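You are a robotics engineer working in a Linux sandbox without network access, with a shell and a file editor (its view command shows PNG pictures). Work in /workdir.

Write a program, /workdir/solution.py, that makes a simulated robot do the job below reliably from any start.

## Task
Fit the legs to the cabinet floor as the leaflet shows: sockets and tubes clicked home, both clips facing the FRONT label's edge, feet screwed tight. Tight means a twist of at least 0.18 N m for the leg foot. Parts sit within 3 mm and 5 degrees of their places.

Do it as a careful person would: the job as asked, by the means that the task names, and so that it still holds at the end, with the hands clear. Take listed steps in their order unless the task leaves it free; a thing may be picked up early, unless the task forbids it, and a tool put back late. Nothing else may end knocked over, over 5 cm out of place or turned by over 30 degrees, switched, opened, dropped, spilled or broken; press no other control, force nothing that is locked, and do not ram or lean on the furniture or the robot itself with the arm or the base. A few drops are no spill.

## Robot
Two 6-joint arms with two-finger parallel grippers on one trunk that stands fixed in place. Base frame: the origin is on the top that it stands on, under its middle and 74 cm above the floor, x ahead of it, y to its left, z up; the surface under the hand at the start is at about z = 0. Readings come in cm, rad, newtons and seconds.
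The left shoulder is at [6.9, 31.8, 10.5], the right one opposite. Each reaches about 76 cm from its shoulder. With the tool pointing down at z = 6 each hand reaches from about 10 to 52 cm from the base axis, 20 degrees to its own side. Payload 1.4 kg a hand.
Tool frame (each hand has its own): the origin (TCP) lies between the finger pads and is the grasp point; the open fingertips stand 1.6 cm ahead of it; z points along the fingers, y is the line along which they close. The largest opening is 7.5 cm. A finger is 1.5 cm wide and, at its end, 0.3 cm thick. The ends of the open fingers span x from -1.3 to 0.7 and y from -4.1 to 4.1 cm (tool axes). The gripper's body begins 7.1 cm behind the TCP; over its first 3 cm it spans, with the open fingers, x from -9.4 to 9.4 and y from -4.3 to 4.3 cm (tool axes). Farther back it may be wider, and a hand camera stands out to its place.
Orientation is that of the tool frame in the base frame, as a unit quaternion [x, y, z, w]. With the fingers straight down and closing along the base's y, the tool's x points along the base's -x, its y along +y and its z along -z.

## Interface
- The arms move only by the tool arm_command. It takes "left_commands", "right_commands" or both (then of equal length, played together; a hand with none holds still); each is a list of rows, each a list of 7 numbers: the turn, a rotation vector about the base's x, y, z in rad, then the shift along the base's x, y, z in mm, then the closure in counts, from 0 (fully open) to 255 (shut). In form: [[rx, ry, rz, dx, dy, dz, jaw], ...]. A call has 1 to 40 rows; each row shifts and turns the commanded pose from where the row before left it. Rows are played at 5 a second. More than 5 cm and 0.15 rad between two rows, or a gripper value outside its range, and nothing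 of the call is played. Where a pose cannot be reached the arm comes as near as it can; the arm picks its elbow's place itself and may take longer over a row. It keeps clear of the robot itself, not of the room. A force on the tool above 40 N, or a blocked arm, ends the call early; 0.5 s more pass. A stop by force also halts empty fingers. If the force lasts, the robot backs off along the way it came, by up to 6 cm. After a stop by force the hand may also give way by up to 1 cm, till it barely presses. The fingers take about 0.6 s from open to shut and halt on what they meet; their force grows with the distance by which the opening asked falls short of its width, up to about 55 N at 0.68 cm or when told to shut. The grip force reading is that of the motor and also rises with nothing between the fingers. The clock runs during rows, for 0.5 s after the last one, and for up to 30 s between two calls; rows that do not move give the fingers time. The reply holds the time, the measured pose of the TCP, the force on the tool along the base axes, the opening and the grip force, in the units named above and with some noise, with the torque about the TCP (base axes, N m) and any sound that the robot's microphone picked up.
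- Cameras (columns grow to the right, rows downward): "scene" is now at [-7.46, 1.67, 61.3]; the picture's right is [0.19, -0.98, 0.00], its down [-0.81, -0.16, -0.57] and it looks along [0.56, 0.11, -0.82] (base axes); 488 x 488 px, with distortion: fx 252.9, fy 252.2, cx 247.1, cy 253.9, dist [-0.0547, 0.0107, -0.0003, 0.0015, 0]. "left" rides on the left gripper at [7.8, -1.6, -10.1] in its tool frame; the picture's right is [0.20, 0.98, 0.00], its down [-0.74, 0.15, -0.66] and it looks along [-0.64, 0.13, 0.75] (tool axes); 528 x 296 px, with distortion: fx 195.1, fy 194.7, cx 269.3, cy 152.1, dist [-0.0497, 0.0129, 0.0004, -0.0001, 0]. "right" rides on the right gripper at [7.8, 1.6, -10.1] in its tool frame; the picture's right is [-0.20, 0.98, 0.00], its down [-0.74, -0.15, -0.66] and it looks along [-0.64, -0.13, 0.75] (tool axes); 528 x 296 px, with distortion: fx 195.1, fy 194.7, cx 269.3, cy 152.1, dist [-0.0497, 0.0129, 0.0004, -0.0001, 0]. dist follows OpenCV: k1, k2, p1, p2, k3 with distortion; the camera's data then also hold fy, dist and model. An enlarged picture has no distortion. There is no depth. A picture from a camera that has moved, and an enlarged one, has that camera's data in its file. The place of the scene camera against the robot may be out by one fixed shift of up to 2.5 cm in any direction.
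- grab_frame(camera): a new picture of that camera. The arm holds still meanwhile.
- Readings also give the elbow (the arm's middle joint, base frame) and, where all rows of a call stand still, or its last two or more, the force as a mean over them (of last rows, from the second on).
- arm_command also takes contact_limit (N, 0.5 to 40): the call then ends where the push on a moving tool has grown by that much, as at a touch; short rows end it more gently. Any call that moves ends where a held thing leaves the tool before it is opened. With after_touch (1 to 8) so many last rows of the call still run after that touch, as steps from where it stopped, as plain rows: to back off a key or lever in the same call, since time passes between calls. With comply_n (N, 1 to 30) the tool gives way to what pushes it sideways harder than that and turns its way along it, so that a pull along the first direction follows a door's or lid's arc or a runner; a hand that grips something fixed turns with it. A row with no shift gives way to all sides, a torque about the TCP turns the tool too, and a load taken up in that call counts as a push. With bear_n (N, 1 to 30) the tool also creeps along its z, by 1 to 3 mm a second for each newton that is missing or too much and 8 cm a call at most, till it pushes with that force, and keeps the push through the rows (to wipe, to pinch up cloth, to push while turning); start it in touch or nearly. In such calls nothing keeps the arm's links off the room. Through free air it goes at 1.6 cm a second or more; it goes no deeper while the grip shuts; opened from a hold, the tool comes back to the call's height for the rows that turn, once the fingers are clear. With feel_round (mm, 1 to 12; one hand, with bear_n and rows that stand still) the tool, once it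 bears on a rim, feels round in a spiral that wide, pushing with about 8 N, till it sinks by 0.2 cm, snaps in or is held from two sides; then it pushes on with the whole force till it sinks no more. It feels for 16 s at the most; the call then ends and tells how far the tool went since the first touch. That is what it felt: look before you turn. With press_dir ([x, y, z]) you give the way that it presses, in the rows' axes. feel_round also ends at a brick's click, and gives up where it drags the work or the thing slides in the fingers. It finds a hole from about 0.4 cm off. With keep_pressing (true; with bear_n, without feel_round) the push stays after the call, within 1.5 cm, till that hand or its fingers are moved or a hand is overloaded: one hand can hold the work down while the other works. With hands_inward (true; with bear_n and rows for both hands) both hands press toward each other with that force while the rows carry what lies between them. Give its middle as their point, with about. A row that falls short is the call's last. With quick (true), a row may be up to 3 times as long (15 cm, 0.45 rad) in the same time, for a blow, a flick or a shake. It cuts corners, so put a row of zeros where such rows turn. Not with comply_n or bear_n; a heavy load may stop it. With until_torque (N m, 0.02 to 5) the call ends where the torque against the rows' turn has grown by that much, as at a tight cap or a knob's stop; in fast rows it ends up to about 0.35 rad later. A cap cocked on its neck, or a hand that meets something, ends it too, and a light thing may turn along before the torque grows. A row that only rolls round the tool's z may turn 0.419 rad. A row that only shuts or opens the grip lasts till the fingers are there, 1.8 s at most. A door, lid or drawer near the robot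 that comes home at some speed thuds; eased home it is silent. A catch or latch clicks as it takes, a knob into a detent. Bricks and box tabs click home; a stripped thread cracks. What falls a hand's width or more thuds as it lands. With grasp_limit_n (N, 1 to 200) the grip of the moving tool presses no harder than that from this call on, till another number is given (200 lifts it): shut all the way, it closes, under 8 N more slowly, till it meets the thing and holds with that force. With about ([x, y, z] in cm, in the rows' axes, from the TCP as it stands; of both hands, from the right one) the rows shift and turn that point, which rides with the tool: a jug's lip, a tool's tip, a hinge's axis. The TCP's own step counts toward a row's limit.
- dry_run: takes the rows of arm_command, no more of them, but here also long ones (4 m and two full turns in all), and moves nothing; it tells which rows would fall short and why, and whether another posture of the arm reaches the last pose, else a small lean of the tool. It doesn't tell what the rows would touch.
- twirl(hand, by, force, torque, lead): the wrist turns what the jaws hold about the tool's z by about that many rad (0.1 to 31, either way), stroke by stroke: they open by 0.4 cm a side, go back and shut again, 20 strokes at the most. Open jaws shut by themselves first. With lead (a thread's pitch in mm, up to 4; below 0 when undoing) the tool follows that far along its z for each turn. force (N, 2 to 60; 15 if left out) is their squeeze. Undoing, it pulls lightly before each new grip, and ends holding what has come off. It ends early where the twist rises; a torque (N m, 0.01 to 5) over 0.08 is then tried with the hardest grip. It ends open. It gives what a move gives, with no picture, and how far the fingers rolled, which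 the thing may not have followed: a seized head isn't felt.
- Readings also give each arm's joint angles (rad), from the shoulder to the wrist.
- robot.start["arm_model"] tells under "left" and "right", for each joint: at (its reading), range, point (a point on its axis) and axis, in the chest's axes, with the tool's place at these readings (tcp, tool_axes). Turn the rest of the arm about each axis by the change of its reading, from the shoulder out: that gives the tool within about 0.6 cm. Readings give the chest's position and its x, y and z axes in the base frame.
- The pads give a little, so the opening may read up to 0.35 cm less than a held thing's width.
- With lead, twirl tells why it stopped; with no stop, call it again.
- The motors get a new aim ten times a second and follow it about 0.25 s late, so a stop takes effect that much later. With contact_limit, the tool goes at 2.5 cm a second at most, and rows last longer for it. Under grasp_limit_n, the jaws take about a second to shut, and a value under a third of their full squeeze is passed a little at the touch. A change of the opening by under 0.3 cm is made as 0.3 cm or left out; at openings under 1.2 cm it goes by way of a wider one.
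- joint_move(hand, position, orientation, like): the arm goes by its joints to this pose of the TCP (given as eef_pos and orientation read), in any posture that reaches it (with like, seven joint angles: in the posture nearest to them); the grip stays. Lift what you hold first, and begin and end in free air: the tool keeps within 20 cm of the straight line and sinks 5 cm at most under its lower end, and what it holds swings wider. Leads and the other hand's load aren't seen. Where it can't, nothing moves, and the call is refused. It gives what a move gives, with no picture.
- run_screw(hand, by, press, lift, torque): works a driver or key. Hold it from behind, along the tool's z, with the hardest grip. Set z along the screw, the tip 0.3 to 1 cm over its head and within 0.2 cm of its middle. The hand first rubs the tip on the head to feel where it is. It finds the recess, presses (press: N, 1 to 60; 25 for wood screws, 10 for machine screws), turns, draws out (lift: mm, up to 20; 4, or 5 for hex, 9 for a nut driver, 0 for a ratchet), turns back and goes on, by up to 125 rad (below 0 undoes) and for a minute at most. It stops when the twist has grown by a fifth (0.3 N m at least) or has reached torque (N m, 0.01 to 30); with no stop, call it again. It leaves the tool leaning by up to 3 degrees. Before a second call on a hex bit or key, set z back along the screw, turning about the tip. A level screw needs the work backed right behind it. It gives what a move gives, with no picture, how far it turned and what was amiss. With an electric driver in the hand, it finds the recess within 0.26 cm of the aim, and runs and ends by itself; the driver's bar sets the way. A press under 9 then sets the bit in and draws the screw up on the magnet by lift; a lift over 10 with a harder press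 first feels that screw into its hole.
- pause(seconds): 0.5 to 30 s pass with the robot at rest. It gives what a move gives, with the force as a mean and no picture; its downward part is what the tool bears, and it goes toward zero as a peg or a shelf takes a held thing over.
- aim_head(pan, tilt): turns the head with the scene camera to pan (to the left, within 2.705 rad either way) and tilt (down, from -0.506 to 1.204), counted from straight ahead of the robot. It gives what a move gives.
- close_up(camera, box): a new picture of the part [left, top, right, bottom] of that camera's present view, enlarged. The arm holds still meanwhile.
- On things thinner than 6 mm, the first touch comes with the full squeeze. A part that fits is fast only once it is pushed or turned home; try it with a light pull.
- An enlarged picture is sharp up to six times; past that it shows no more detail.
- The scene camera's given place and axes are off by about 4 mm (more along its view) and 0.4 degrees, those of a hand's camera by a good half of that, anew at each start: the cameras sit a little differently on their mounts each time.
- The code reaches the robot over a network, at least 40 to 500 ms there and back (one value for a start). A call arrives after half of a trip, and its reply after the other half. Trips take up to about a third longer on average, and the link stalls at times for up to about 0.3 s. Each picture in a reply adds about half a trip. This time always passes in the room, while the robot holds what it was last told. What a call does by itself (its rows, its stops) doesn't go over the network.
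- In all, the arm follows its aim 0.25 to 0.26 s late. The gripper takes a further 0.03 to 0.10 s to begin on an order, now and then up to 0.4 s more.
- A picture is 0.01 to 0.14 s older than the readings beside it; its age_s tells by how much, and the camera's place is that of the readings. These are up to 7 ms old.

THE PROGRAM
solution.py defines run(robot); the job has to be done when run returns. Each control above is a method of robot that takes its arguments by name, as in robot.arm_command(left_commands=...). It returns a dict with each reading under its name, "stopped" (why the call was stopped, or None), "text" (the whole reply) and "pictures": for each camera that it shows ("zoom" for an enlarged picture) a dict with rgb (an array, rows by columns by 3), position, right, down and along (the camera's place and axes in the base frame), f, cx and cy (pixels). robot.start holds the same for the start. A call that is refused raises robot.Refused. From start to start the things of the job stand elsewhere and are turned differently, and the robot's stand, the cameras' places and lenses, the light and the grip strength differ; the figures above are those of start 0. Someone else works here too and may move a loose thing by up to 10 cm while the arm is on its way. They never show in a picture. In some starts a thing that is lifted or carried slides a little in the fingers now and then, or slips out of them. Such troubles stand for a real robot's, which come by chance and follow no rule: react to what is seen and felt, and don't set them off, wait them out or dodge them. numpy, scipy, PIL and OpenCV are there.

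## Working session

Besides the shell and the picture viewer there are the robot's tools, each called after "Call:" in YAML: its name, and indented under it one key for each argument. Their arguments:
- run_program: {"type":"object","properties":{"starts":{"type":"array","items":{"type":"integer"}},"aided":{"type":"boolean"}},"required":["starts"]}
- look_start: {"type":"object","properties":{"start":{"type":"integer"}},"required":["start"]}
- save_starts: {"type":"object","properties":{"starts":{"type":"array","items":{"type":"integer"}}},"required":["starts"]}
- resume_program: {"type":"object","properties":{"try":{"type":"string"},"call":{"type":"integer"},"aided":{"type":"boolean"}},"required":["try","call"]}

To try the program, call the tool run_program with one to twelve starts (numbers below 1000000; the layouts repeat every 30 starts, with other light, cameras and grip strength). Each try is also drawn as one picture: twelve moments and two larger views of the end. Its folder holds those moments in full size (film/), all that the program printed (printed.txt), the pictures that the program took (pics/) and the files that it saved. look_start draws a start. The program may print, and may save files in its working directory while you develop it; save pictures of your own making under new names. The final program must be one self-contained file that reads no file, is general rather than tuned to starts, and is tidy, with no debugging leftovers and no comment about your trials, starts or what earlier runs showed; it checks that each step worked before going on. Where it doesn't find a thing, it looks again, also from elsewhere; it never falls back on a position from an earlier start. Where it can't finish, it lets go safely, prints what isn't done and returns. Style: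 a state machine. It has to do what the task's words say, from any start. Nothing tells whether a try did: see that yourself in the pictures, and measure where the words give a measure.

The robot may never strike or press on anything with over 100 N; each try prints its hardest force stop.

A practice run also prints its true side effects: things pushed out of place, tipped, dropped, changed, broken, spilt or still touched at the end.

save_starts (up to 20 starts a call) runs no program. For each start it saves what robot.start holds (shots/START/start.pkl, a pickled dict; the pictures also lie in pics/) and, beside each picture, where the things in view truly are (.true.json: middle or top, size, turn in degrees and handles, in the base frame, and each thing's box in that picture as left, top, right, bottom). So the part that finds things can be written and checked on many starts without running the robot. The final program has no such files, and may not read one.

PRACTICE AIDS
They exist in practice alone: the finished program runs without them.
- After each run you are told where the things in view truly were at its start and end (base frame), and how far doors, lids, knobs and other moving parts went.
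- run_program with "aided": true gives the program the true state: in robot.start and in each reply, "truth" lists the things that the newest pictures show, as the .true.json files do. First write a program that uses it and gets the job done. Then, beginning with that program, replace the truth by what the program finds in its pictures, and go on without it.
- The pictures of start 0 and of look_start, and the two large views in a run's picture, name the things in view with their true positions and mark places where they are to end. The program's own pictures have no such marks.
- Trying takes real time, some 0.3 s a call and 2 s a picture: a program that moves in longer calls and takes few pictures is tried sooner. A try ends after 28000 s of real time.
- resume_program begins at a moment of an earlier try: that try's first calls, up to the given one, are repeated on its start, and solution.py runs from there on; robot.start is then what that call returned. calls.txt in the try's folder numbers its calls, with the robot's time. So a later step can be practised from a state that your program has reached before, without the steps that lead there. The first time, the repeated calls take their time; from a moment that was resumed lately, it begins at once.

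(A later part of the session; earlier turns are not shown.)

```bash
cd /workdir && cat src/f_arm.py src/g_calib.py
```

```text
# ---------------------------------------------------------------- driving the arms

JOINT_STIFFNESS = np.array([80.0, 80, 80, 10, 10, 10])
JOINT_DRAG = np.array([5, 19, 15, 14, 11, 13]) * 1e-3
RAISED_ANGLES, STOWED_ANGLES = np.array([[0, -0.4, 1.5, 0.8, 0, 0], [0, -0.8, 1.3, 0.4, 0, 0]])
FULL_OPENING, FULL_GRIP = 7.5, 200


class Link:
    """The robot, with its newest readings and the sounds that it has heard."""

    def __init__(self, robot):
        self.robot, self.readings, self.sounds = robot, dict(robot.start), []

    def call(self, control, **arguments):
        try:
            reply = getattr(self.robot, control)(**arguments)
        except self.robot.Refused as refusal:
            raise Trouble(f"{control} was refused: {refusal}") from refusal
        self.readings.update(reply)
        self.sounds += [line for line in reply["text"].splitlines() if line.startswith("heard")]
        return reply

    def picture(self, camera, box=None):
        if box is None:
            return View(self.call("grab_frame", camera=camera)["pictures"][camera])
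        return View(self.call("close_up", camera=camera, box=[float(b) for b in box])["pictures"]["zoom"])

    def heard_snap(self):
        return any("snap" in sound or "click" in sound for sound in self.sounds)


def eased(count):
    """Shares of a way for so many rows, slow at both ends."""
    speed = np.minimum(np.minimum(np.arange(count) + 0.7, np.arange(count)[::-1] + 0.5), 2.5)
    return np.cumsum(speed) / speed.sum()


class Arm:
    """One arm with soft, sticky joints. Its angles and poses are the true ones: the readings plus learnt offsets."""

    def __init__(self, link, side):
        self.link, self.side = link, side
        start = link.robot.start
        self.kin = Kinematics(start["arm_model"][side], start["chest position"])
        self.rest_angles = np.array([0.9 * np.sign(self.kin.base[1]), -0.15, 1.35, 1.25, 0, 0])
        self.offsets, self.mount, self.mount_error = np.zeros(6), Pose(), Pose()
        self.drag = np.array([-JOINT_DRAG, JOINT_DRAG])
        self.jaw = 255 * max(0.0, 1 - self.width / FULL_OPENING)
        self.aim, self.mishaps = None, []

    def read(self, name):
        return self.link.readings[f"{self.side}_{name}"]

    @property
    def motor_angles(self):
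        return self.kin.from_reading(self.read("joint angles"))

    @property
    def angles(self):
        return self.motor_angles + self.offsets

    @property
    def pose(self):
        return self.kin.forward(self.angles)

    @property
    def width(self):
        return self.read("width")

    def is_near(self, q):
        return np.abs(self.angles - q).max() < 0.2

    def misgivings(self, tools):
        """For each tool pose, about how often a step has failed in a pose like it."""
        count = np.zeros(len(tools.p))
        for mishap in self.mishaps:
            apart, turned = np.linalg.norm(tools.p - mishap.p, axis=1), np.linalg.norm(tools.R - mishap.R, axis=(1, 2))
            count += np.exp(-(apart / 9) ** 4 - (turned / 0.4) ** 2)
        return count

    def solve(self, R, p):
        """Joint angles for poses, and the room that is left to their limits."""
        return self.kin.inverse(R, p, self.offsets)

    def angles_for(self, pose, lean=0.08):
        """Joint angles for a pose; the tool leans outward by up to so much where it does not reach otherwise."""
        across = np.cross(unit((pose.p - self.kin.base) * [1, 1, 0]), UP)
        leans = np.linspace(0, lean, 17)
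        q, room = self.solve(turn_about(across, leans) @ pose.R, np.tile(pose.p, (len(leans), 1)))
        if room.max() < -0.02:
            raise Trouble(f"the {self.side} hand cannot reach {pose.p.round(1)}")
        return q[np.argmax(room >= min(0.01, room.max()))]

    def move_joints(self, q):
        pose = self.kin.forward(q)
        reply = self.link.call("joint_move", hand=self.side, position=pose.p.tolist(), like=self.kin.to_reading(q),
                               orientation=Rotation.from_matrix(pose.R).as_quat().tolist())
        self.aim = None if reply["stopped"] else q
        return reply

    def swing(self, *postures):
        """Goes by the joints from posture to posture, where straight rows would turn the arm round."""
        for q in postures:
            self.move_joints(q)
        self.play([self.known_aim()])
        if not self.is_near(postures[-1]):
            raise Trouble(f"the {self.side} arm did not reach its posture")

    def known_aim(self):
        """The motor angles that the arm is told to hold. After a stop they are set anew, to where it is."""
        if self.aim is None:
            here = np.clip(self.motor_angles, self.kin.low + 0.005, self.kin.high - 0.005)
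            self.move_joints(here)
            self.aim = here
        return self.aim

    def play(self, aims, jaws=None, **options):
        """Sends motor angles, one set for each row, and returns the last reply."""
        rows, last, longest = [], self.kin.forward(self.known_aim()), 3 if options.get("quick") else 1
        for aim, jaw in zip(aims, [self.jaw] * len(aims) if jaws is None else jaws):
            self.aim, self.jaw = np.clip(aim, self.kin.low + 0.002, self.kin.high - 0.002), jaw
            pose = self.kin.forward(self.aim)
            step = np.r_[rotvec(pose.R @ last.R.T), 10 * (pose.p - last.p)]
            pieces = max(1, math.ceil(max(np.linalg.norm(step[:3]) / 0.147, np.linalg.norm(step[3:]) / 49) / longest))
            rows += [[*(step / pieces).tolist(), float(round(jaw))]] * pieces
            last = pose
        for first in range(0, len(rows), 40):
            reply = self.link.call("arm_command", **{f"{self.side}_commands": rows[first:first + 40]}, **options)
            if reply["stopped"] or "would meet" in reply["text"]:
                self.aim = None
                break
        return reply

    def aims_along(self, path):
        """Motor aims that lead each joint by its drag, so that the arm truly follows the path.
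        In a single step, a joint that has lagged by more than that keeps its longer lead."""
        lead, aims = self.known_aim() - self.motor_angles, []
        lagged = np.clip(lead, -3 * JOINT_DRAG, 3 * JOINT_DRAG) * (len(path) == 1)
        drag = np.minimum(self.drag[0], lagged), np.maximum(self.drag[1], lagged)
        for step, q in zip(np.diff(np.vstack([self.angles, path]), axis=0), path):
            lead = np.clip(np.clip(lead, *drag) + 14 * step, *drag)
            aims.append(q - self.offsets + lead)
        return aims

    def follow(self, path, opening=None, **options):
        """Takes the arm along a path of joint angles through free air."""
        before, aims = self.angles, self.aims_along(path)
        if opening is not None:
            self.jaw = jaw_for(opening)
        reply = self.play(aims + aims[-1:], **options)
        if self.aim is None or not self.is_near(path[-1]):
            self.aim = None
            raise Trouble(f"the {self.side} arm was stopped: {reply['stopped'] or 'something is in its way'}")
        ending = np.vstack([before, path])[-4:]
        self.learn_drag(ending[-1] - ending[0], before)

    def learn_drag(self, last_way, before):
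        lag = self.aim - self.motor_angles
        for joint in np.nonzero((np.abs(last_way) > 0.004) & (np.abs(self.angles - before) > 0.003))[0]:
            side, usual = int(last_way[joint] > 0), JOINT_DRAG[joint] * np.sign(last_way[joint])
            seen = np.clip(lag[joint], usual - JOINT_DRAG[joint] * 0.7, usual + JOINT_DRAG[joint] * 0.7)
            self.drag[side, joint] += 0.25 * (seen - self.drag[side, joint])

    def straight_path(self, *goals, step=2.0):
        """Joint angles, one set for each row, along straight lines from the tool's pose through the goals."""
        path = []
        for start, goal in zip([self.pose, *goals], goals):
            length = max(np.linalg.norm(goal.p - start.p) / step, np.linalg.norm(rotvec(goal.R @ start.R.T)) / 0.12)
            path += [self.angles_for(start.toward(goal, share), 0.25) for share in eased(math.ceil(length + 1.2))]
        return path

    def go_straight(self, *goals, step=2.0):
        self.follow(self.straight_path(*goals, step=step))

    def rows_through(self, corners, step=4.2):
        """Joint angles, one set for each row, along straight joint moves from corner to corner."""
        fine = np.vstack([np.linspace(a, b, 8, endpoint=False) for a, b in zip(corners, corners[1:])] + [corners[-1]])
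        tools = self.kin.forward(fine)
        turns = np.linalg.norm(rotvec(tools.R[1:] @ tools.R[:-1].swapaxes(1, 2)), axis=1)
        rows = np.r_[0, np.cumsum(np.maximum(np.linalg.norm(np.diff(tools.p, axis=0), axis=1) / step, turns / 0.135) + 1e-6)]
        at = eased(math.ceil(rows[-1] + 2.2)) * rows[-1]
        return np.array([np.interp(at, rows, joint) for joint in fine.T]).T

    def settle(self, goal, within, tries=4):
        """Nudges the sticky joints till the tool is at the goal, and returns how far off it is."""
        target = self.angles_for(goal)
        for _ in range(tries):
            if np.linalg.norm(goal.p - self.pose.p) < within and np.abs(target - self.angles).max() < 0.02:
                break
            self.step_to(goal)
        return np.linalg.norm(goal.p - self.pose.p)

    def step_to(self, goal):
        """Makes one small step to the goal, with as few of the joints moved as will do."""
        error = self.angles_for(goal) - self.angles
        weighted = self.kin.jacobian(self.angles) * np.array([1, 1, 1, 6, 6, 6])[:, None]
        step, free = np.zeros(6), np.abs(error) > min(0.002, np.abs(error).max() / 2)
        step[free] = np.linalg.lstsq(weighted[:, free], weighted @ error, rcond=None)[0]
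        self.follow([self.angles + step])

    def strain(self, push, twist=0.0):
        """How far the aims must lie beyond the joints to push down (N) and to twist clockwise (N m)."""
        return -self.kin.jacobian(self.angles)[[2, 5]].T @ [push / 100, twist] / JOINT_STIFFNESS

    def bear(self, path, push, **options):
        """Follows a path in touch with something, pushing down on it."""
        strain = self.strain(push)
        aims = [aim + strain for aim in self.aims_along(path)]
        return self.play(aims + aims[-1:], **options)

    def exert(self, q, push, twist=0.0):
        aim = q - self.offsets + self.strain(push, twist)
        return self.play([(self.known_aim() + aim) / 2, aim, aim])

    def set_opening(self, width, rows=1, **options):
        return self.play([self.known_aim()] * rows, np.linspace(self.jaw, jaw_for(width), rows + 1)[1:], **options)

    def grip(self, width, force=FULL_GRIP):
        self.set_opening(0, grasp_limit_n=force)
        if not self.holds(width):
            raise Trouble(f"the {self.side} hand closed to {self.width} cm, not to {width} cm")

    def holds(self, width):
        return self.jaw > 250 and abs(self.width - width + 0.05) < 0.45


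def jaw_for(opening):
    return 255 * float(np.clip(1 - opening / FULL_OPENING, 0, 1))

# ---------------------------------------------------------------- calibration

BOARD_SLACK = [5.0, 5.0, 0.1]
HEAD_SLACK = [1.2, 1.2, 1.2, 0, 0, 0, 0.3, 0.3, 0.5, 0.006, 0.006, 0.006]
ARM_SLACK = [0.011, 0.011, 0.011, 0.032, 0.032, 0.032, 0.25, 0.25, 0.3, 0.006, 0.006, 0.006]
SIGHTING_NOISE = np.array([0.06, 0.06, 0.06, 0.003, 0.003, 0.003])


class Calibration:
    """Finds the joints' offsets, the cameras' true places and the board's place from sightings of the board."""

    def __init__(self, eyes, board_guess):
        self.eyes, self.sightings = eyes, []
        self.guess = np.r_[board_guess.p[:2], board_guess.yaw]
        self.slack = np.array(BOARD_SLACK + HEAD_SLACK + ARM_SLACK * 2)
        self.state = np.zeros(len(self.slack))

    def unpack(self, state):
        values = state * self.slack
        x, y, yaw = self.guess + values[:3]
        return upright([x, y, BOARD_TOP], yaw), dict(zip(("scene", *HANDS), values[3:].reshape(3, 2, 6)))

    @property
    def board(self):
        return self.unpack(self.state)[0]

    def add(self, camera, view, screens=()):
        """Takes in a picture, if it shows the board clearly."""
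        view, arm = self.eyes.placed(camera, view), self.eyes.arms.get(camera)
        fit = Fit([view], [Body(BOARD, self.board)], view.pose, [1, 1, 1, 0.08, 0.08, 0.08], screens)
        fit.search(40, [[0, 0, 0, 0, 0, roll] for roll in np.arange(-0.12, 0.121, 0.03)], count=4)
        if fit.match < 0.65 or fit.count < 60:
            return False
        weights = np.linalg.cholesky(np.linalg.inv(fit.spread + np.diag(SIGHTING_NOISE ** 2))).T
        self.sightings.append((camera, arm.motor_angles if arm else view.told, view.pose.inv() @ fit.motion @ self.board, weights))
        self.solve()
        return True

    def residuals(self, state):
        (board, errors), terms = self.unpack(state), [state]
        for camera, told, board_in_camera, weights in self.sightings:
            (offsets, mount_error), arm = errors[camera], self.eyes.arms.get(camera)
            carrier = arm.kin.forward(told + offsets) @ arm.mount if arm else told.shifted(offsets[:3])
            error = board_in_camera @ board.inv() @ carrier @ small_motion(mount_error)
            term = weights @ np.r_[error.p, rotvec(error.R)]
            terms.append(term / (1 + term @ term / 30) ** 0.25)
        return np.concatenate(terms)

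    def solve(self):
        self.state = least_squares(self.residuals, self.state, ftol=1e-3).x
        for camera, (offsets, mount_error) in self.unpack(self.state)[1].items():
            if camera == "scene":
                self.eyes.head_shift, self.eyes.head_error = offsets[:3], small_motion(mount_error)
            else:
                self.eyes.arms[camera].offsets, self.eyes.arms[camera].mount_error = offsets, small_motion(mount_error)
```

```bash
cd /workdir && cat src/i_plan.py
```

```text
# ---------------------------------------------------------------- planning

POINTING_DOWN = np.diag([-1.0, 1, -1])
HOVER = 5.0
SPINS = np.radians(np.arange(0, 360, 15))
LEANS = np.radians([*range(-165, -50, 15), -52, -44, -36, -28, -20, -10, 0, 10, 20, 28, 36, 44, 52, *range(60, 181, 15)])
REGRIP_COST, SET_DOWN_COST, NO_WAY = 1.8, 3.0, 1e3
PRESS_FORCES = (20, 28, 35, 41, 45)
STAND_CHOICES = ((1, 10), (2, 10), (1, 80))


def tool_turn(heading, lean, roll=0.0):
    """The tool pointing down, but leaning toward a heading."""
    return turn_about(UP, heading) @ turn_about(LEFT, -np.asarray(lean)) @ turn_about(UP, roll) @ POINTING_DOWN


def finger_points():
    """Points on the outside of one finger, each with the room that it needs."""
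    points = []
    for z in (1.55, 0.5, -0.7, -2.0, -3.3, -4.6, -6.0):
        back, thickness = max(-5.5, 0.85 * z - 1.85), min(2.7, 0.95 - 0.38 * z)
        for x in np.linspace(back, min(0.75, 2.1 - z), 2 + int(-back / 1.7)):
            points += [(x, y, z, 0.45 - 0.08 * z) for y in (0, thickness)]
    return np.array(points)


FINGER_POINTS = finger_points()
BODY_POINTS = np.vstack([grid(np.linspace(-9.4, 1, 5), np.linspace(-4.4, 4.4, 4), [-7.1], [1.1]),
                         grid([-9.4, -4.4, 1], [-4.4, 0, 4.4], [-10.1], [1.2]), grid([-4.4], [0], [-13, -17], [5.8]),
                         grid([1.5, 4.5], [0], [-12.0], [2.4]), grid([8.2], [-1.4, 1.4], [-10.5], [2.8])])


def opening_for(width, cramped=False):
    return np.minimum(FULL_OPENING, width + (1.4 if cramped else 2.5))


def hand_points(openings):
    """For each opening, the points of the hand in the tool's frame, each with the room that it needs."""
    finger = FINGER_POINTS + np.multiply.outer(np.asarray(openings) / 2, [0, 1, 0, 0])[:, None]
    return np.concatenate([finger, finger * [1, -1, 1, 1], np.tile(BODY_POINTS, (len(finger), 1, 1))], 1)


class Take(NamedTuple):
    """How an arm takes a part: the tool's pose in the part's frame, the width held, and the opening to come with."""
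    arm: Arm
    tool: Pose
    width: float
    opening: float


class Grasps:
    """All ways to hold a kind of part: the tool's poses in the part's frame.
    Grasps of one family differ only by the part's symmetry."""

    def __init__(self, kind):
        rows = np.array([(spin, lean, *grip, number * len(LEANS) + index) for number, grip in enumerate(kind.grips)
                         for index, lean in enumerate(LEANS) for spin in ([np.pi / 2, -np.pi / 2] if grip.aside else SPINS)])
        spin, lean, height, width, cost, aside, ahead, family = rows.T
        tools = Pose(tool_turn(spin, lean), np.c_[aside, 0 * aside, height]) @ Pose(None, -np.outer(ahead, UP))
        free = np.ones(len(rows), bool)
        for spare in (0.5, 1.2, 2.5):
            points = hand_points(width + spare)
            gaps = kind.shape.gap(tools(points[..., :3]).reshape(-1, 3)).reshape(len(rows), -1)
            free &= (gaps - np.minimum(points[..., 3] - 0.3, np.where(points[..., 2] > -7.05, 0.15, 1))).min(1) > 0
        self.tools, self.widths = tools[free], width[free]
        self.costs = (cost + 0.4 * np.sin(lean / 2) ** 2)[free]
        self.families = np.unique(family[free], return_inverse=True)[1] if kind.round else np.arange(free.sum())

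    def take(self, arm, number, cramped=False):
        return Take(arm, self.tools[number], self.widths[number], opening_for(self.widths[number], cramped))

    def by_family(self, costs):
        best = np.full(self.families.max() + 1, NO_WAY)
        np.minimum.at(best, self.families, costs)
        return best


grasps_of = cache(Grasps)


class Surroundings:
    """What one arm has to keep clear of. A margin below 0 lets it work in cramped places."""

    def __init__(self, arm, bodies, floor=0.0, margin=0.0):
        self.arm, self.bodies, self.floor, self.margin = arm, list(bodies), floor, margin

    def gaps(self, points, needs):
        """The room that is left round each point, up to a few cm."""
        gaps = np.minimum(points[:, 2] - self.floor + 0.2, WORK_AREA[1, 0] - points[:, 0]) - needs
        low, high = points.min(0), points.max(0)
        for body in self.bodies:
            middle, reach = body.middle, body.shape.radius + 3 + max(0, self.margin)
            if np.linalg.norm(middle - np.clip(middle, low, high)) < reach + 6:
                away = points - middle
                near = np.nonzero(np.einsum("ni,ni->n", away, away) < (reach + needs) ** 2)[0]
                margin = -0.2 if body.shape in (BOARD, HOLDER) else self.margin
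                kept = np.maximum(needs[near] + margin, -0.3 if body.shape is LEAFLET else 0.1)
                gaps[near] = np.minimum(gaps[near], body.gap(points[near]) - kept)
        return gaps

    def clearance(self, q, openings, load=None):
        """The least room that is left round the arm, for each set of joint angles."""
        joints, _, tools = self.arm.kin.chain(q)
        base, shoulder, elbow, knuckle, wrist = (joints[:, k, None] for k in range(5))
        hand = hand_points(np.broadcast_to(openings, len(q)))
        if load is not None:
            hand = np.concatenate([hand, np.tile(load, (len(q), 1, 1))], 1)
        points, needs = tools(hand[..., :3]), hand[..., 3]
        root, upper = base * [1, 1, 0], unit(elbow - shoulder)
        along = np.clip(((points - shoulder) * upper).sum(-1, keepdims=True), 0, UPPER_ARM)
        own = np.minimum(np.linalg.norm(points - shoulder - along * upper, axis=-1) - 4.6,
                         np.linalg.norm(points - root - UP * np.clip(points[..., 2:], 0, 11), axis=-1) - 5.2) - needs
        shares = np.linspace(0, 1, 5)[:, None]
        links = np.concatenate([shoulder + shares[2:] * (elbow - shoulder), elbow + shares[1:] * (knuckle - elbow), wrist], 1)
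        points, needs = np.concatenate([points, links], 1), np.c_[needs, np.full(links.shape[:2], 6.0)]
        gaps = self.gaps(points.reshape(-1, 3), needs.ravel()).reshape(needs.shape)
        reach_out = ((wrist - base)[:, 0, :2] * np.c_[np.cos(q[:, 0]), np.sin(q[:, 0])]).sum(1)
        return np.minimum(np.minimum(gaps.min(1), own.min(1) + 0.5), reach_out - 6.5)

    def visit_costs(self, tools, widths, rise=HOVER):
        """How awkward it is to come straight down to each of the tool poses and to leave again, with the fingers open."""
        costs = np.full(len(tools.p), NO_WAY)
        lean, slant = np.arccos(np.clip(-tools.axis[:, 2], -1, 1)), np.abs(tools.R[:, 2, 1])
        at = np.nonzero((lean < 0.95) & (slant < 0.3))[0]
        levels = [self.arm.solve(tools.R[at], tools.p[at] + UP * height) for height in (0, rise / 2, rise)]
        room = np.min([level[1] for level in levels], 0)
        keep = room > 0.03
        at, room, angles = at[keep], room[keep], [level[0][keep] for level in levels]
        widths, clear = np.broadcast_to(widths, len(costs))[at], np.full(len(at), 9.0)
        for q in angles:
            free = clear >= 0
            if free.any():
                clear[free] = np.minimum(clear[free], self.clearance(q[free], opening_for(widths[free], self.margin < 0)))
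        cost = (0.9 * lean[at] ** 2 + 0.8 * np.maximum(0, 1 - room / 0.15) ** 2 + 0.9 * np.maximum(0, 1 - clear / 1.2) ** 2
                + 2 * slant[at] + 0.04 * angles[0][:, 5] ** 2)
        costs[at] = np.where(clear >= 0, cost, NO_WAY)
        return costs + self.arm.misgivings(tools)

    def lifted(self, q, height):
        """Joint angles that hold the tool so much higher, leaning outward as far as that takes."""
        try:
            return self.arm.angles_for(self.arm.kin.forward(q).shifted(UP * height), 1.2) if height else q
        except Trouble:
            return q

    def route(self, goal, opening, load=None):
        """A quick way to the goal's joint angles that keeps well clear of everything."""
        start, heights = self.arm.angles, (0, 4, 9, 15)
        ups, downs = ([self.lifted(q, height) for height in heights] for q in (start, goal))
        tucked = [np.array([q[0], -0.1, 1.6, 1.3, 0, q[5]]) for q in (start, goal)]
        ways = [[start, up, down, goal] for up in ups for down in downs]
        ways += [[start, ups[k], *middle, downs[k], goal] for k in (0, 2) for middle in (tucked, tucked[:1], tucked[1:])]
        paths = [self.arm.rows_through(way) for way in ways]
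        samples = [np.vstack([path, (path + np.vstack([start, path[:-1]])) / 2]) for path in paths]
        least = min(0, *self.clearance(np.array([start, goal]), opening, load)) - 0.25
        best, best_cost = None, np.inf
        for path, sample in sorted(zip(paths, samples), key=lambda pair: len(pair[0])):
            if len(path) < best_cost:
                clear = self.clearance(sample, opening, load)
                cost = len(path) + 0.6 * (np.maximum(0, 2.5 - clear) ** 2).sum()
                if clear.min() > least and cost < best_cost:
                    best, best_cost = path, cost
        if best is None:
            raise Trouble(f"there is no free way for the {self.arm.side} arm")
        return best


def press_costs(arm, tools, spare=0.0):
    """How awkward it is to push down hard from each tool pose. The push must have a short lever on the weak wrist joints,
    and the aim that it takes must keep the hand off the arm's own base."""
    q = arm.solve(tools.R, tools.p)[0]
    joints, axes, _ = arm.kin.chain(q)
    levers = np.cross(axes, tools.p[:, None] - joints)[..., 2]
    strained = q - arm.offsets - levers * PRESS_FORCES[-1] / 100 / JOINT_STIFFNESS
    longest, clear = np.abs(levers[:, 3:]).max(1), Surroundings(arm, [], floor=-np.inf).clearance(strained, 4.0)
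    able = (longest < 10.5 + 25 * spare) & (-tools.axis[:, 2] > math.cos(0.53 + spare)) & (clear > 0.5 - 25 * spare)
    return np.where(able, 0.008 * longest ** 2, NO_WAY)


class Planner:
    """Chooses arms, grasps and places where a part can be set down and taken anew."""

    def __init__(self, world, arms):
        self.world, self.arms = world, arms

    def around(self, arm, without=None, extra=(), **options):
        other = next(other for other in self.arms.values() if other is not arm)
        parked = arm_base(other.kin, 1.0) + arm_links(other.kin, other.rest_angles, 2.5)
        parked.append(Body(PARKED_HAND, other.kin.forward(other.rest_angles)))
        plate = arm_base(arm.kin)[0]
        return Surroundings(arm, [*self.world.bodies(without), *extra, *parked, plate, *POLE, HEAD], **options)

    def take_costs(self, arm, part, without=None, cramped=False):
        grasps, around = grasps_of(part.kind), self.around(arm, without or part, [part], margin=-1.2 * cramped)
        return around.visit_costs(part.pose @ grasps.tools, grasps.widths) + grasps.costs

    def seat_costs(self, arm, seat, tools, widths, without=None):
        """The cost of putting a part into its seat for each of the tool's poses in the part's frame."""
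        kind, pose = seat.kind, self.world.board @ seat.pose
        tools = pose @ tools
        costs = self.around(arm, without).visit_costs(tools, widths, max(HOVER, kind.depth + 2))
        at = np.nonzero(costs < NO_WAY)[0]
        if kind in (SOCKET, TUBE) and len(at):
            costs[at] += np.minimum(press_costs(arm, tools[at]), REGRIP_COST)
        return costs

    def stands(self, part, posture, count):
        """Free places for the part in one posture, those between the arms first."""
        kind, world = part.kind, self.world
        others = [body for body in world.bodies(part) if body.shape is not BOARD] + POLE
        others += [body for arm in self.arms.values() for body in arm_base(arm.kin)]
        spots = grid(np.arange(12, 50, 6.0), np.arange(-60, 61, 6.0), [0.0])
        on_board = world.board.inv()(spots)[:, :2]
        inset = (np.array([13, 20]) - np.abs(on_board)).min(1)
        off_holes = np.linalg.norm(on_board[:, None] - HOLES[:, :2], axis=2).min(1)
        size = kind.shape.radius if kind.has_yaw(posture) else 3.0
        spots[:, 2] = BOARD_TOP * (inset > 0)
        free = ((inset > size + 1) & (off_holes > size + 3) | (inset < -size - 3)) & (np.abs(on_board[:, 1]) < 42)
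        free &= np.linalg.norm(spots, axis=1) > 18
        free &= np.min([body.gap(spots + UP * height) for body in others for height in (0.5, 3)], 0) > size + 3
        yaws = np.arange(0, 6.2, np.pi / 6) if kind.has_yaw(posture) else [0.0]
        spots = spots[free][np.argsort(np.linalg.norm(spots[free] - [26, 0, 0], axis=1))]
        return [upright(spot, yaw) @ posture for spot in spots[:count if len(yaws) > 1 else 3 * count] for yaw in yaws]

    def family_costs(self, kind, costs_of):
        return np.concatenate([grasps_of(kind).by_family(costs_of(arm)) for arm in self.arms.values()])

    def direct_costs(self, seat, without=None):
        grasps = grasps_of(seat.kind)
        return self.family_costs(seat.kind, lambda arm: self.seat_costs(arm, seat, grasps.tools, grasps.widths, without))

    def stand_values(self, part, seat, postures, count, cramped=False):
        """Stands for the part, the cost of each grasp family there, and the cost of all that is left to do from there."""
        stands = [pose for posture in part.kind.postures[:postures] for pose in self.stands(part, posture, count)]
        costs = np.array([self.family_costs(part.kind, lambda arm: self.take_costs(arm, Part(part.kind, pose), part, cramped))
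                          for pose in stands]).reshape(len(stands), -1)
        onward = self.direct_costs(seat, part)
        for _ in range(3):
            values = SET_DOWN_COST + (costs + onward).min(1, initial=NO_WAY)
            onward = np.minimum(onward, (costs + values[:, None]).min(0, initial=NO_WAY))
        return stands, costs, values

    def choose_part(self, seat):
        """The part for this seat, so that as many parts as can be go straight into their seats."""
        kind = seat.kind
        parts = [part for part in self.world.parts if part.kind is kind]
        seats = [seat] + [s for s in self.world.seats if s.kind is kind and s.state == "empty" and s is not seat]
        take = np.array([self.family_costs(kind, lambda arm: self.take_costs(arm, part)) for part in parts])
        put = np.array([self.direct_costs(s) for s in seats])
        costs = np.minimum((take[:, None] + put).min(2), SET_DOWN_COST + 2 + np.minimum(take.min(1), 2)[:, None])
        costs[:, 0] += take.min(1) * (take.min(1) >= NO_WAY) - 10
        rows, columns = linear_sum_assignment(costs)
        return parts[rows[columns == 0][0]] if 0 in columns else parts[0]

    def plan_pick(self, part, seat, cramped=False):
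        """How to take the part for a seat, and where to set it down first, if that is needed."""
        grasps = grasps_of(part.kind)
        take = {arm: self.take_costs(arm, part, cramped=cramped) for arm in self.arms.values()}
        first = self.family_costs(part.kind, take.get)
        total, stand = first + self.direct_costs(seat, part), None
        for choice in STAND_CHOICES:
            good_enough = SET_DOWN_COST + 1.5 + first.min() if choice is STAND_CHOICES[0] else NO_WAY
            if first.min() < NO_WAY and total.min() > good_enough:
                stands, costs, values = self.stand_values(part, seat, *choice, cramped)
                by_way = first + costs + values[:, None]
                if by_way.min(initial=NO_WAY) < total.min():
                    best = np.argmin(by_way.min(1))
                    total, stand = by_way[best], stands[best]
        if total.min() >= NO_WAY and not cramped:
            return self.plan_pick(part, seat, True)
        if total.min() >= NO_WAY:
            raise Trouble(f"no hand can bring the {part.kind.name} at {part.middle.round(1)} to its seat")
        number, family = divmod(np.argmin(total), len(total) // 2)
        arm = list(self.arms.values())[number]
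        return grasps.take(arm, np.argmin(take[arm] + NO_WAY * (grasps.families != family)), cramped), stand

    def plan_put(self, arm, part, hold, width, seat=None, stand=None):
        """The best pose of the tool to put the held part into its seat or on the stand, or None."""
        tools = upright(np.zeros(3), SPINS if part.kind.round else np.zeros(1)) @ hold.inv()
        if seat:
            pose, costs = self.world.board @ seat.pose, self.seat_costs(arm, seat, tools, width)
        else:
            pose, costs = stand, self.around(arm).visit_costs(stand @ tools, width)
        tools = pose @ tools
        costs += 0.05 * np.abs(arm.solve(tools.R, tools.p)[0][:, 5] - arm.angles[5])
        return tools[np.argmin(costs)] if costs.min() < NO_WAY else None

    def plan_set_down(self, arm, part, hold, width, seat):
        """The tool's pose and the stand, to set a held part down where the rest is easiest; or two Nones."""
        for choice in STAND_CHOICES:
            stands, _, values = self.stand_values(part, seat, *choice)
            for k in np.argsort(values):
                tool = self.plan_put(arm, part, hold, width, stand=stands[k]) if values[k] < NO_WAY else None
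                if tool:
                    return tool, stands[k]
        return None, None

    def plan_regrip(self, seat, pose):
        """How to take a part anew where it sits, to push or turn it home."""
        grasps, options = grasps_of(seat.kind), []
        for arm in self.arms.values():
            costs = self.take_costs(arm, Part(seat.kind, pose), seat) + self.seat_costs(arm, seat, grasps.tools, grasps.widths, seat)
            if seat.kind is not CLIP:
                costs += NO_WAY * (press_costs(arm, pose @ grasps.tools) >= NO_WAY)
            options.append((costs.min(), arm, np.argmin(costs)))
        cost, arm, number = min(options, key=lambda option: option[0])
        if cost >= NO_WAY:
            raise Trouble(f"no hand can get at {seat}")
        return grasps.take(arm, number)

    def plan_strokes(self, seat):
        """The arm and the lean of its tool, and the headings between which it can turn a foot farthest."""
        grip, options, step = FOOT.grips[0], [], math.radians(6)
        headings, centre = np.arange(0, 6.2, step), (self.world.board @ seat.home)(UP * (grip.height + FOOT.loose / 2))
        for arm in self.arms.values():
            around = self.around(arm, seat)
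            for lean in np.radians([0, 6, 12, 18, 24, 30]):
                tools = Pose(tool_turn(headings, lean), centre)
                free = (around.visit_costs(tools, grip.width, 1.0) < NO_WAY) & (arm.solve(tools.R, tools.p)[1] > 0.06)
                runs = [np.argmin(np.append(np.roll(free, -k), False)) for k in range(len(free))]
                sweep = min(max(runs) - 1, 42) * step
                merit = sweep * (1 - lean) * 0.7 ** arm.misgivings(tools).max()
                options.append((merit, arm, lean, headings[np.argmax(runs)], sweep))
        _, arm, lean, first, sweep = max(options, key=lambda option: option[0])
        if sweep < 0.3:
            raise Trouble(f"no hand can turn {seat}")
        return arm, lean, first + sweep, first

    def calibration_tour(self, arm, around, count=6):
        """Postures, as unlike as can be, in which the hand's camera sees most of the board."""
        q, cameras = outlooks(arm)
        seen = in_sight(cameras, self.world.board(grid([-11, -4, 4, 11], np.linspace(-18, 18, 6), [0])), 45).mean(1)
        q = q[seen > min(0.7, 0.8 * seen.max())]
        q = q[around.clearance(q, FULL_OPENING) > 0.5]
        if len(q) < count:
            raise Trouble(f"the {arm.side} hand cannot look at the cabinet floor")
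        scaled, chosen = q * [2, 2, 2, 1, 1, 0.6], [np.argmin(np.abs(q - np.median(q, 0)).sum(1))]
        while len(chosen) < count:
            chosen.append(np.argmax(np.linalg.norm(scaled[:, None] - scaled[chosen], axis=2).min(1)))
        return q[chosen[:1] + sorted(chosen[1:], key=lambda k: q[k, 5])]

    def next_outlook(self, unseen, busy_arm):
        """The arm and the posture from which a hand's camera sees most of what has not been seen."""
        options = []
        for arm in self.arms.values():
            q, cameras = outlooks(arm)
            gains = in_sight(cameras, unseen.spots, 36) @ unseen.weights * (1.0 if arm is busy_arm else 0.8)
            best = np.argsort(-gains)[:150]
            for k in best[self.around(arm, floor=10.0).clearance(q[best], FULL_OPENING) > 0.5][:40]:
                screens = arm_base(arm.kin) + arm_links(arm.kin, q[k])[:1]
                options.append((unseen.weights @ unseen.seen_from(cameras.p[k], screens, cameras[k]) * (1.0 if arm is busy_arm else 0.8), arm, q[k]))
        if not options:
            raise Trouble("no hand can look further")
        return max(options, key=lambda option: option[0])[1:]


class Unseen:
    """Spots on the table, each weighted by how likely it is that a part there has been overlooked."""

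    def __init__(self, world):
        self.world = world
        spots = grid(np.arange(-2, 64, 4.0), world.board.p[1] + np.arange(-60, 56, 4.0), [3.0])
        self.spots = spots[Body(LEAFLET, world.leaflet).gap(spots) > 1]
        self.weights = np.ones(len(self.spots))

    def seen_from(self, eye, screens, camera=None):
        """Which spots, with the room for a part round them, are in full view."""
        around = (self.spots[:, None] + grid([-2, 2], [-2, 2], [0])).reshape(-1, 3)
        seen = unhidden(eye, around, self.world.bodies() + list(screens)).reshape(-1, 4).all(1)
        return seen & in_sight(camera, self.spots, 36) if camera else seen

    def strike(self, eye, screens, camera=None):
        self.weights[self.seen_from(eye, screens, camera)] *= 0.04
        if camera:
            self.weights[in_sight(camera, self.spots, 36)] *= 0.6
        for body in screens + self.world.bodies():
            self.weights[body.gap(self.spots) < 0.5] = 0


def outlooks(arm):
    """Joint angles from which the hand's camera looks down on the table, and the camera's poses there."""
    heading, radius, height, lean, roll = grid(np.arange(-1.8, 1.81, 0.2), [15, 21, 27, 33, 39], [17, 23], [-0.3, 0, 0.3, 0.6],
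                                               np.arange(-1.8, 1.81, 0.6)).T
    tools = Pose(tool_turn(heading, lean, roll), np.c_[radius * np.cos(heading), radius * np.sin(heading), height] + arm.kin.base * [1, 1, 0])
    q, room = arm.solve(tools.R, tools.p)
    return q[room > 0.12], tools[room > 0.12] @ arm.mount


def in_sight(cameras, points, farthest):
    """For each camera pose, which of the points lie well inside its picture and beside the fingers."""
    x, y, z = np.moveaxis(cameras.inv()(points), -1, 0)
    return (np.abs(x) < 1.1 * z) & (np.abs(y) < 0.65 * z) & ((y < 0.1 * z) | (np.abs(x) > 0.7 * z)) & (z < farthest)
```

```bash
cd /workdir && cat src/j_eyes.py src/h_find.py
```

```text
# ---------------------------------------------------------------- looking

LOCAL_SLACK = [0.6, 0.6, 0.6, 0.02, 0.02, 0.02]


class Eyes:
    """The three cameras. What a hand's camera finds is given in that arm's own reckoning of where it is."""

    def __init__(self, link, arms, world):
        self.link, self.arms, self.world = link, arms, world
        self.head_shift, self.head_error = np.zeros(3), Pose()
        self.wide = {camera: link.picture(camera) for camera in ("scene", *HANDS)}
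        for side, arm in arms.items():
            told = Pose(Rotation.from_quat(arm.read("orientation")).as_matrix(), arm.read("eef_pos"))
            arm.mount = told.inv() @ self.wide[side].told

    def placed(self, camera, view):
        arm = self.arms.get(camera)
        view.pose = arm.pose @ arm.mount @ arm.mount_error if arm else view.told.shifted(self.head_shift) @ self.head_error
        return view

    def look(self, camera):
        self.wide[camera] = self.placed(camera, self.link.picture(camera))
        return self.wide[camera]

    def zoom(self, camera, point, radius):
        wide = self.placed(camera, self.wide[camera])
        half = min(radius * wide.scale_at(point), wide.size.min() / 2 - 1)
        middle = np.clip(wide.project(point), half, wide.size - half)
        return self.placed(camera, self.link.picture(camera, [*(middle - half), *(middle + half)]))

    def face(self, point):
        """Turns the head toward a point and takes a picture."""
        x, y, z = point - self.wide["scene"].told.p * [1, 0, 1]
        self.link.call("aim_head", pan=math.atan2(y, x), tilt=min(1.2, math.atan2(-z, math.hypot(x, y))))
        return self.look("scene")

    def fingers(self, arm, margin=0.3):
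        return Body(gripper_shape(arm.width, margin), arm.pose)

    def robot_bodies(self):
        return POLE + [body for arm in self.arms.values()
                       for body in (*arm_base(arm.kin), *arm_links(arm.kin, arm.angles), self.fingers(arm))]

    def screens(self, arm, point, without=None):
        """The fingers, and what stands near enough to the point to hide it from the hand's camera."""
        near = [body for body in self.world.bodies(without) if np.linalg.norm(body.middle - point) < 22 and body.shape.radius < 8]
        return [self.fingers(arm), *near]

    def part(self, arm, part, without=None):
        """Where a part that is expected under the hand is, and how well it matches."""
        view = self.zoom(arm.side, part.middle, part.shape.radius + 2.5)
        has_yaw = part.kind.has_yaw(part.pose)
        fit = Fit([view], [part], Pose(None, part.middle), flat_slack(1.5, 0.4 * has_yaw, 0.5, 0.015),
                  self.screens(arm, part.middle, without or part))
        yaws = np.arange(-0.63, 0.64, 0.09) if has_yaw else [0]
        fit.search(2 * view.scale_at(part.middle), [[0, 0, 0, 0, 0, yaw] for yaw in yaws], count=6 if has_yaw else 3)
        return fit.motion @ part.pose, fit.match * (fit.count > 50)

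    def parts(self, arm, kinds, around, without=None):
        """The parts in the hand's whole picture that are not known yet. Each likely patch is looked at closely."""
        world, view, found = self.world, self.look(arm.side), []
        screens = world.assembly() + world.furniture() + self.robot_bodies()
        known = [part for part in world.parts if part is not without]
        for patch in PartFinder(view, world, screens, known, around).find(kinds, 10, least=0.25):
            if np.linalg.norm(patch.middle - view.pose.p) < 50:
                close, area = self.zoom(arm.side, patch.middle, 8), patch.middle[:2] + [[-4], [4]]
                found += PartFinder(close, world, screens, known + found, patch.middle, area).find(kinds, 3)
        return found

    def held(self, arm, kind, hold):
        """The held part's pose in the tool's frame."""
        part = Body(kind.shape, arm.pose @ hold)
        view, fingers = self.zoom(arm.side, part.middle, kind.shape.radius + 1.2), [self.fingers(arm, 0.15)]
        scale, skew = view.scale_at(part.middle), 0.02 if kind.round else 0.06
        fit = Fit([view], [part], arm.pose, [0.5, 0.3, 0.5, skew, 0.08, skew], fingers).search(0.7 * scale)
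        if fit.match < 0.62:
            slid = Fit([view], [part], arm.pose, [1.5, 0.3, 1.5, skew, 0.3, 3 * skew], fingers)
            slid.search(2.2 * scale, [[0, 0, 0, 0, lean, 0] for lean in np.arange(-0.6, 0.61, 0.12)], count=6, reaches=(12, 8, 5, 3, 2))
            fit = slid if slid.match > fit.match + 0.04 else fit
        if fit.match < 0.4:
            raise Trouble(f"the {kind.name} in the {arm.side} hand cannot be made out")
        return arm.pose.inv() @ fit.motion @ part.pose

    def site(self, arm, point, screens=(), without=None):
        """The motion that takes the board and its legs to where the hand sees them, or None."""
        views = [self.look(arm.side), self.zoom(arm.side, point, 6.5)]
        screens, bodies = [self.fingers(arm, 0.4), *screens, *self.world.parts], self.world.assembly(without)
        if without:
            screens.append(Body(without.kind.shape, self.world.board @ without.pose))
        for far in (False, True):
            fit = Fit(views, bodies, Pose(None, point), flat_slack(4, 0.15, 0.6, 0.02) if far else LOCAL_SLACK, screens)
            if far:
                fit.search(70, [[0, 0, 0, 0, 0, yaw] for yaw in np.arange(-0.2, 0.21, 0.04)], count=5, reaches=(12, 8, 5, 3, 2))
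            else:
                fit.scan(1.35)
            board, *legs = [body.moved(fit.motion) for body in bodies]
            outline = Fit(views, [board], board.pose, np.zeros(6), screens + legs).refine((3,))
            if fit.count > 60 and fit.match > 0.48 and (outline.match > 0.62 or outline.count < 25):
                return fit.motion
        return None

    def seated(self, view, seat, site, screens):
        """How high over its home a seat's part is seen, how far it is turned, and how well it matches."""
        kind, home, best = seat.kind, site @ self.world.board @ seat.home, (0.0, 0.0, 0.0)
        screens = [body.moved(site) for body in self.world.assembly(seat)] + list(screens)
        for height, yaw in grid(np.unique([0, kind.loose / 2, kind.loose]), [0] if kind.round else [0, -0.2, 0.2, -0.45, 0.45]):
            fit = Fit([view], [Body(kind.shape, home)], home, [0.06, 0.06, 1.0, 0.01, 0.01, 0.5 * (not kind.round)], screens)
            fit.state = np.array([0, 0, height, 0, 0, yaw])
            fit.refine((10, 6, 4, 3, 2))
            best = max(best, (fit.match * (fit.count > 25), fit.state[2], fit.state[5]))
        return best[1], best[2], best[0]

# ---------------------------------------------------------------- finding things in pictures

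WORK_AREA = np.array([[-6.0, -95.0], [70.0, 95.0]])
MAP_SCALE = 3.0
PART_SCALE = 8.0


def resized(view, factor):
    rgb = cv2.resize(view.rgb, None, fx=factor, fy=factor, interpolation=cv2.INTER_AREA if factor < 1 else cv2.INTER_CUBIC)
    (f, fy), (cx, cy) = view.focal * factor, (view.centre + 0.5) * factor - 0.5
    right, down, along = view.pose.R.T
    return View(dict(rgb=rgb, right=right, down=down, along=along, position=view.pose.p, f=f, fy=fy, cx=cx, cy=cy, dist=view.dist))


def map_of(views, level):
    """The work area at one level as if seen from far above, pieced together from the views."""
    (near, right), (far, left) = WORK_AREA
    xs, ys = np.arange(far, near, -1 / MAP_SCALE), np.arange(left, right, -1 / MAP_SCALE)
    points = grid(xs, ys, [level]).reshape(len(xs), -1, 3)
    best = np.argmax([unit(points - view.pose.p) @ view.pose.axis for view in views], 0)
    rgb = np.choose(best[..., None], [view.sample(view.rgb, view.project(points)) for view in views])
    return View(dict(rgb=rgb, right=-LEFT, down=-AHEAD, along=-UP, position=UP * (level + 1e4), f=1e4 * MAP_SCALE,
                     cx=left * MAP_SCALE, cy=far * MAP_SCALE))


def flat_slack(shift, yaw, height=0.0, tilt=0.0):
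    return [shift, shift, height, tilt, tilt, yaw]


def guess_board(chart):
    """The board's rough pose, from its yellow face and the blue FRONT label on it."""
    warmth, greenness, _ = np.moveaxis(chart.colours - chart.wood, 2, 0)
    patches, count = ndimage.label(ndimage.binary_opening(warmth + 1.5 * greenness > 0.35, iterations=2))
    label, guesses = grid(*np.linspace(*FRONT_LABEL, 8).T, [0]), []
    for patch in 1 + np.nonzero(np.bincount(patches.ravel())[1:] > 450 * MAP_SCALE ** 2)[0]:
        outline = chart.on_level(np.argwhere(patches == patch)[:, ::-1], BOARD_TOP)
        middle, sides, angle = cv2.minAreaRect(outline[:, :2].astype(np.float32))
        if np.abs(np.sort(sides) - (26, 40)).max() < 5:
            yaw = math.radians(angle + 90 * (sides[0] > sides[1]))
            guesses += [upright([*middle, BOARD_TOP], yaw + flip) for flip in (0, np.pi)]
    blueness = [np.mean(chart.sample(warmth, chart.project(guess(label))) < -0.75) for guess in guesses]
    return guesses[np.argmax(blueness)] if guesses and max(blueness) > 0.15 else None


def best_placed(view, shape, poses, reach, slack, screens=(), count=4):
    """Tries the shape near each of the poses and returns the pose that matches best, with its match."""
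    starts = []
    for pose in poses:
        fit = Fit([view], [Body(shape, pose)], pose, slack, screens)
        starts += [(score, fit.motion_of(state) @ pose) for score, state in fit.starts(view, reach, 2)]
    fits = [Fit([view], [Body(shape, pose)], pose, slack, screens).refine() for _, pose in sorted(starts, key=lambda s: -s[0])[:count]]
    best = max(fits, key=lambda fit: fit.match, default=None)
    return (best.motion @ best.frame, best.match) if best else (None, 0.0)


def find_holder(views):
    middle = [*WORK_AREA.mean(0), HOLDER_TOP]
    poses = [upright(middle, yaw) for yaw in np.radians(np.arange(0, 90, 5))]
    pose, match = best_placed(map_of(views, HOLDER_TOP), HOLDER, poses, WORK_AREA[1, 1] * MAP_SCALE, flat_slack(200, 0.05), count=6)
    return pose if match > 0.35 else None


def find_leaflet(view, board):
    poses = [upright([x, board.p[1] + y, 0], yaw) for x, y, yaw in grid([42, 52, 62], [-15, -5, 5, 15], np.arange(-0.21, 0.22, 0.07))]
    pose, match = best_placed(view, LEAFLET, poses, 9 * view.scale_at(poses[0].p), flat_slack(30, 0.05))
    return pose if match > 0.5 else None


class PartFinder:
    """Explains the patches of a picture that are grey, not wooden, by parts in their resting postures."""

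    def __init__(self, view, world, screens, known, around, area=WORK_AREA):
        factor = PART_SCALE / view.scale_at(around)
        self.view = resized(view, min(factor, 1.5))
        self.world, self.screens = world, list(screens)
        warmth, greenness, brightness = np.moveaxis(self.view.colours, 2, 0)
        self.tone = brightness / self.view.wood[2]
        self.grey = (warmth < self.view.wood[0] - 0.19) & (warmth > -0.3) & (np.abs(greenness) < 0.25)
        self.hidden = np.zeros_like(self.grey)
        for screen in self.screens:
            if screen.shape not in (BOARD, HOLDER):
                self.hidden |= screen.silhouette(self.view, 4)
        printed = Body(BOARD_PRINT, world.board).silhouette(self.view) & ~self.on_board_face()
        self.open = self.grey & ~self.hidden & ~printed & ~self.wide_patches()
        ground = self.ground(3.0)[..., :2]
        self.searched = ((ground > area[0]) & (ground < area[1])).all(2)
        for part in known:
            self.claim(part)

    def ground(self, level):
        width, height = self.view.size
        return self.view.on_level(grid(np.arange(height), np.arange(width))[:, ::-1], level).reshape(height, width, 3)

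    def on_board_face(self):
        x, y, _ = np.moveaxis(self.world.board.inv()(self.ground(BOARD_TOP)), 2, 0)
        return (np.abs(x) < 12.7) & (np.abs(y) < 19.7) & ((np.abs(y) > 5.8) | (x > 4.3) | (np.abs(x + 4.65) < 4.35))

    def wide_patches(self):
        """Pale areas that are too wide for a part."""
        disc = cv2.getStructuringElement(cv2.MORPH_ELLIPSE, (int(7 * PART_SCALE) | 1,) * 2)
        pale = (self.grey & (self.tone > 1.1)).astype(np.uint8)
        return ndimage.binary_dilation(cv2.morphologyEx(pale, cv2.MORPH_OPEN, disc), iterations=4) & (self.tone > 1.0)

    def claim(self, part):
        covered = part.silhouette(self.view)
        self.screens.append(part)
        self.hidden |= covered
        self.open &= ~ndimage.binary_dilation(covered, iterations=4)

    def find(self, kinds, limit=25, least=0.48):
        found = []
        for _ in range(limit):
            density = cv2.GaussianBlur(self.open.astype(np.float32), (0, 0), 1.1 * PART_SCALE) * self.searched
            row, column = np.unravel_index(np.argmax(density), density.shape)
            if density[row, column] < 0.42:
                break
            part = self.explain(np.array([column, row]), kinds, least)
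            if part:
                found.append(part)
                self.claim(part)
            self.open &= np.hypot(*(np.indices(density.shape) - np.array([row, column])[:, None, None])) > 1.5 * PART_SCALE
        return found

    def explain(self, seed, kinds, least):
        """The part that best accounts for the patch round this pixel, if any does."""
        near = tuple(slice(max(0, c - 8), c + 9) for c in seed[::-1])
        tones = self.tone[near][self.open[near]]
        kinds = [kind for kind in kinds if np.mean((tones > kind.tone[0]) & (tones < kind.tone[1])) > 0.15] if len(tones) else []
        best = None
        for rank in range(3):
            for part in [part for kind in kinds for part in self.starts(kind, kind.postures[rank], seed)]:
                self.polish(part)
                part.score -= 0.03 * rank
                if part.score > (best.score if best else least):
                    best = part
            if best and best.score > 0.72:
                break
        return best

    def starts(self, kind, posture, seed):
        """Where near the seed the kind's edges match best in this posture, and where they do when it is turned round."""
        height = posture(kind.shape.middle)[2]
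        level = self.world.level(self.view.on_level(seed, height + BOARD_TOP))
        spot = self.view.on_level(seed, height + level) - UP * height
        reach = int(0.8 * kind.shape.radius * self.view.scale_at(spot))
        starts = []
        for yaw in np.arange(0, 6.2, np.pi / 14) if kind.has_yaw(posture) else [0.0]:
            part = Part(kind, upright(spot, yaw) @ posture)
            points, directions = seen_edges(self.view, [part], gap=3.0)
            if len(points) >= 25:
                scores = shift_scores(self.view, *edge_pixels(self.view, points, directions), reach, 1.5)
                scores += 0.3 * self.fill_scores(part, reach) - 0.3
                row, column = np.unravel_index(np.argmax(scores), scores.shape)
                pixel = seed + np.array([column, row]) - reach
                base = self.view.on_level(pixel, height + self.world.level(self.view.on_level(pixel, height + level))) - UP * height
                starts.append((scores[row, column], yaw, Part(kind, upright(base, yaw) @ posture)))
        starts = sorted((start for start in starts if start[0] > 0.07), key=lambda start: -start[0])
        turned = [start for start in starts if abs(wrap(start[1] - starts[0][1])) > 2.5]
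        return [start[2] for start in starts[:2] + turned[:1]]

    def fill_scores(self, part, reach):
        """How much of the part's outline is filled with unexplained grey, for each shift of up to reach pixels each way."""
        covered = part.silhouette(self.view).astype(np.float32)
        left, top, width, height = cv2.boundingRect(covered.astype(np.uint8))
        filled = np.pad(self.open + 0.7 * self.hidden, reach, constant_values=0.7).astype(np.float32)
        filled = filled[top:top + height + 2 * reach, left:left + width + 2 * reach]
        return cv2.matchTemplate(filled, covered[top:top + height, left:left + width], cv2.TM_CCORR) / covered.sum()

    def polish(self, part):
        """Fits the part closely and scores it by its edges and by how much of its outline has its colour."""
        slack = flat_slack(1.5, 0.2 if part.kind.has_yaw(part.pose) else 0, 0.25)
        fit = Fit([self.view], [part], Pose(None, part.middle), slack, self.screens).refine((7, 5, 3, 2))
        part.pose = fit.motion @ part.pose
        covered = part.silhouette(self.view, 1)
        inside = ndimage.binary_erosion(covered, iterations=2) & ~self.hidden
        whole = len(part.shape.edges(part.pose.inv()(self.view.pose.p), 0.3)[0])
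        shown = len(seen_edges(self.view, [part], self.screens, 0.3 * self.view.scale_at(part.middle))[0])
        crowded = any(screen.gap(part.corners).min() < -1.3 for screen in self.screens)
        if crowded or shown < 0.45 * whole or inside.sum() < 20:
            return
        low, high = part.kind.tone
        right_tone = low < np.median(self.tone[inside]) < high
        part.score = right_tone * fit.match * self.grey[inside].mean() ** 2 * min(1.0, shown / whole + 0.15)


def find_parts(tiles, world, screens):
    """The parts on a survey's tiles, each a spot and a view. A tile first answers for the area nearest to its spot;
    what is missing then is sought on the whole tiles."""
    spots, parts = np.array([spot[:2] for spot, _ in tiles]), []
    for overlap in (1, 20):
        for spot, view in tiles:
            halfway, offset = (spots + spot[:2]) / 2, spots - spot[:2]
            area = (np.where(offset < -1, halfway - overlap, WORK_AREA[0]).max(0),
                    np.where(offset > 1, halfway + overlap, WORK_AREA[1]).min(0))
            known = [part for part in parts if part.score > 0.62]
            kinds = KINDS if overlap == 1 else world.missing(known)
            if kinds:
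                parts = merged(world, parts + PartFinder(view, world, screens, known, spot, area).find(kinds))
    return parts


def merged(world, parts):
    """The best of the sightings of each part, and no more parts than are still needed."""
    kept = []
    for part in sorted(parts, key=lambda part: -part.score):
        if part.kind in world.missing(kept) and all(other.gap(part.middle[None])[0] > 0.8 for other in kept):
            kept.append(part)
    return kept
```

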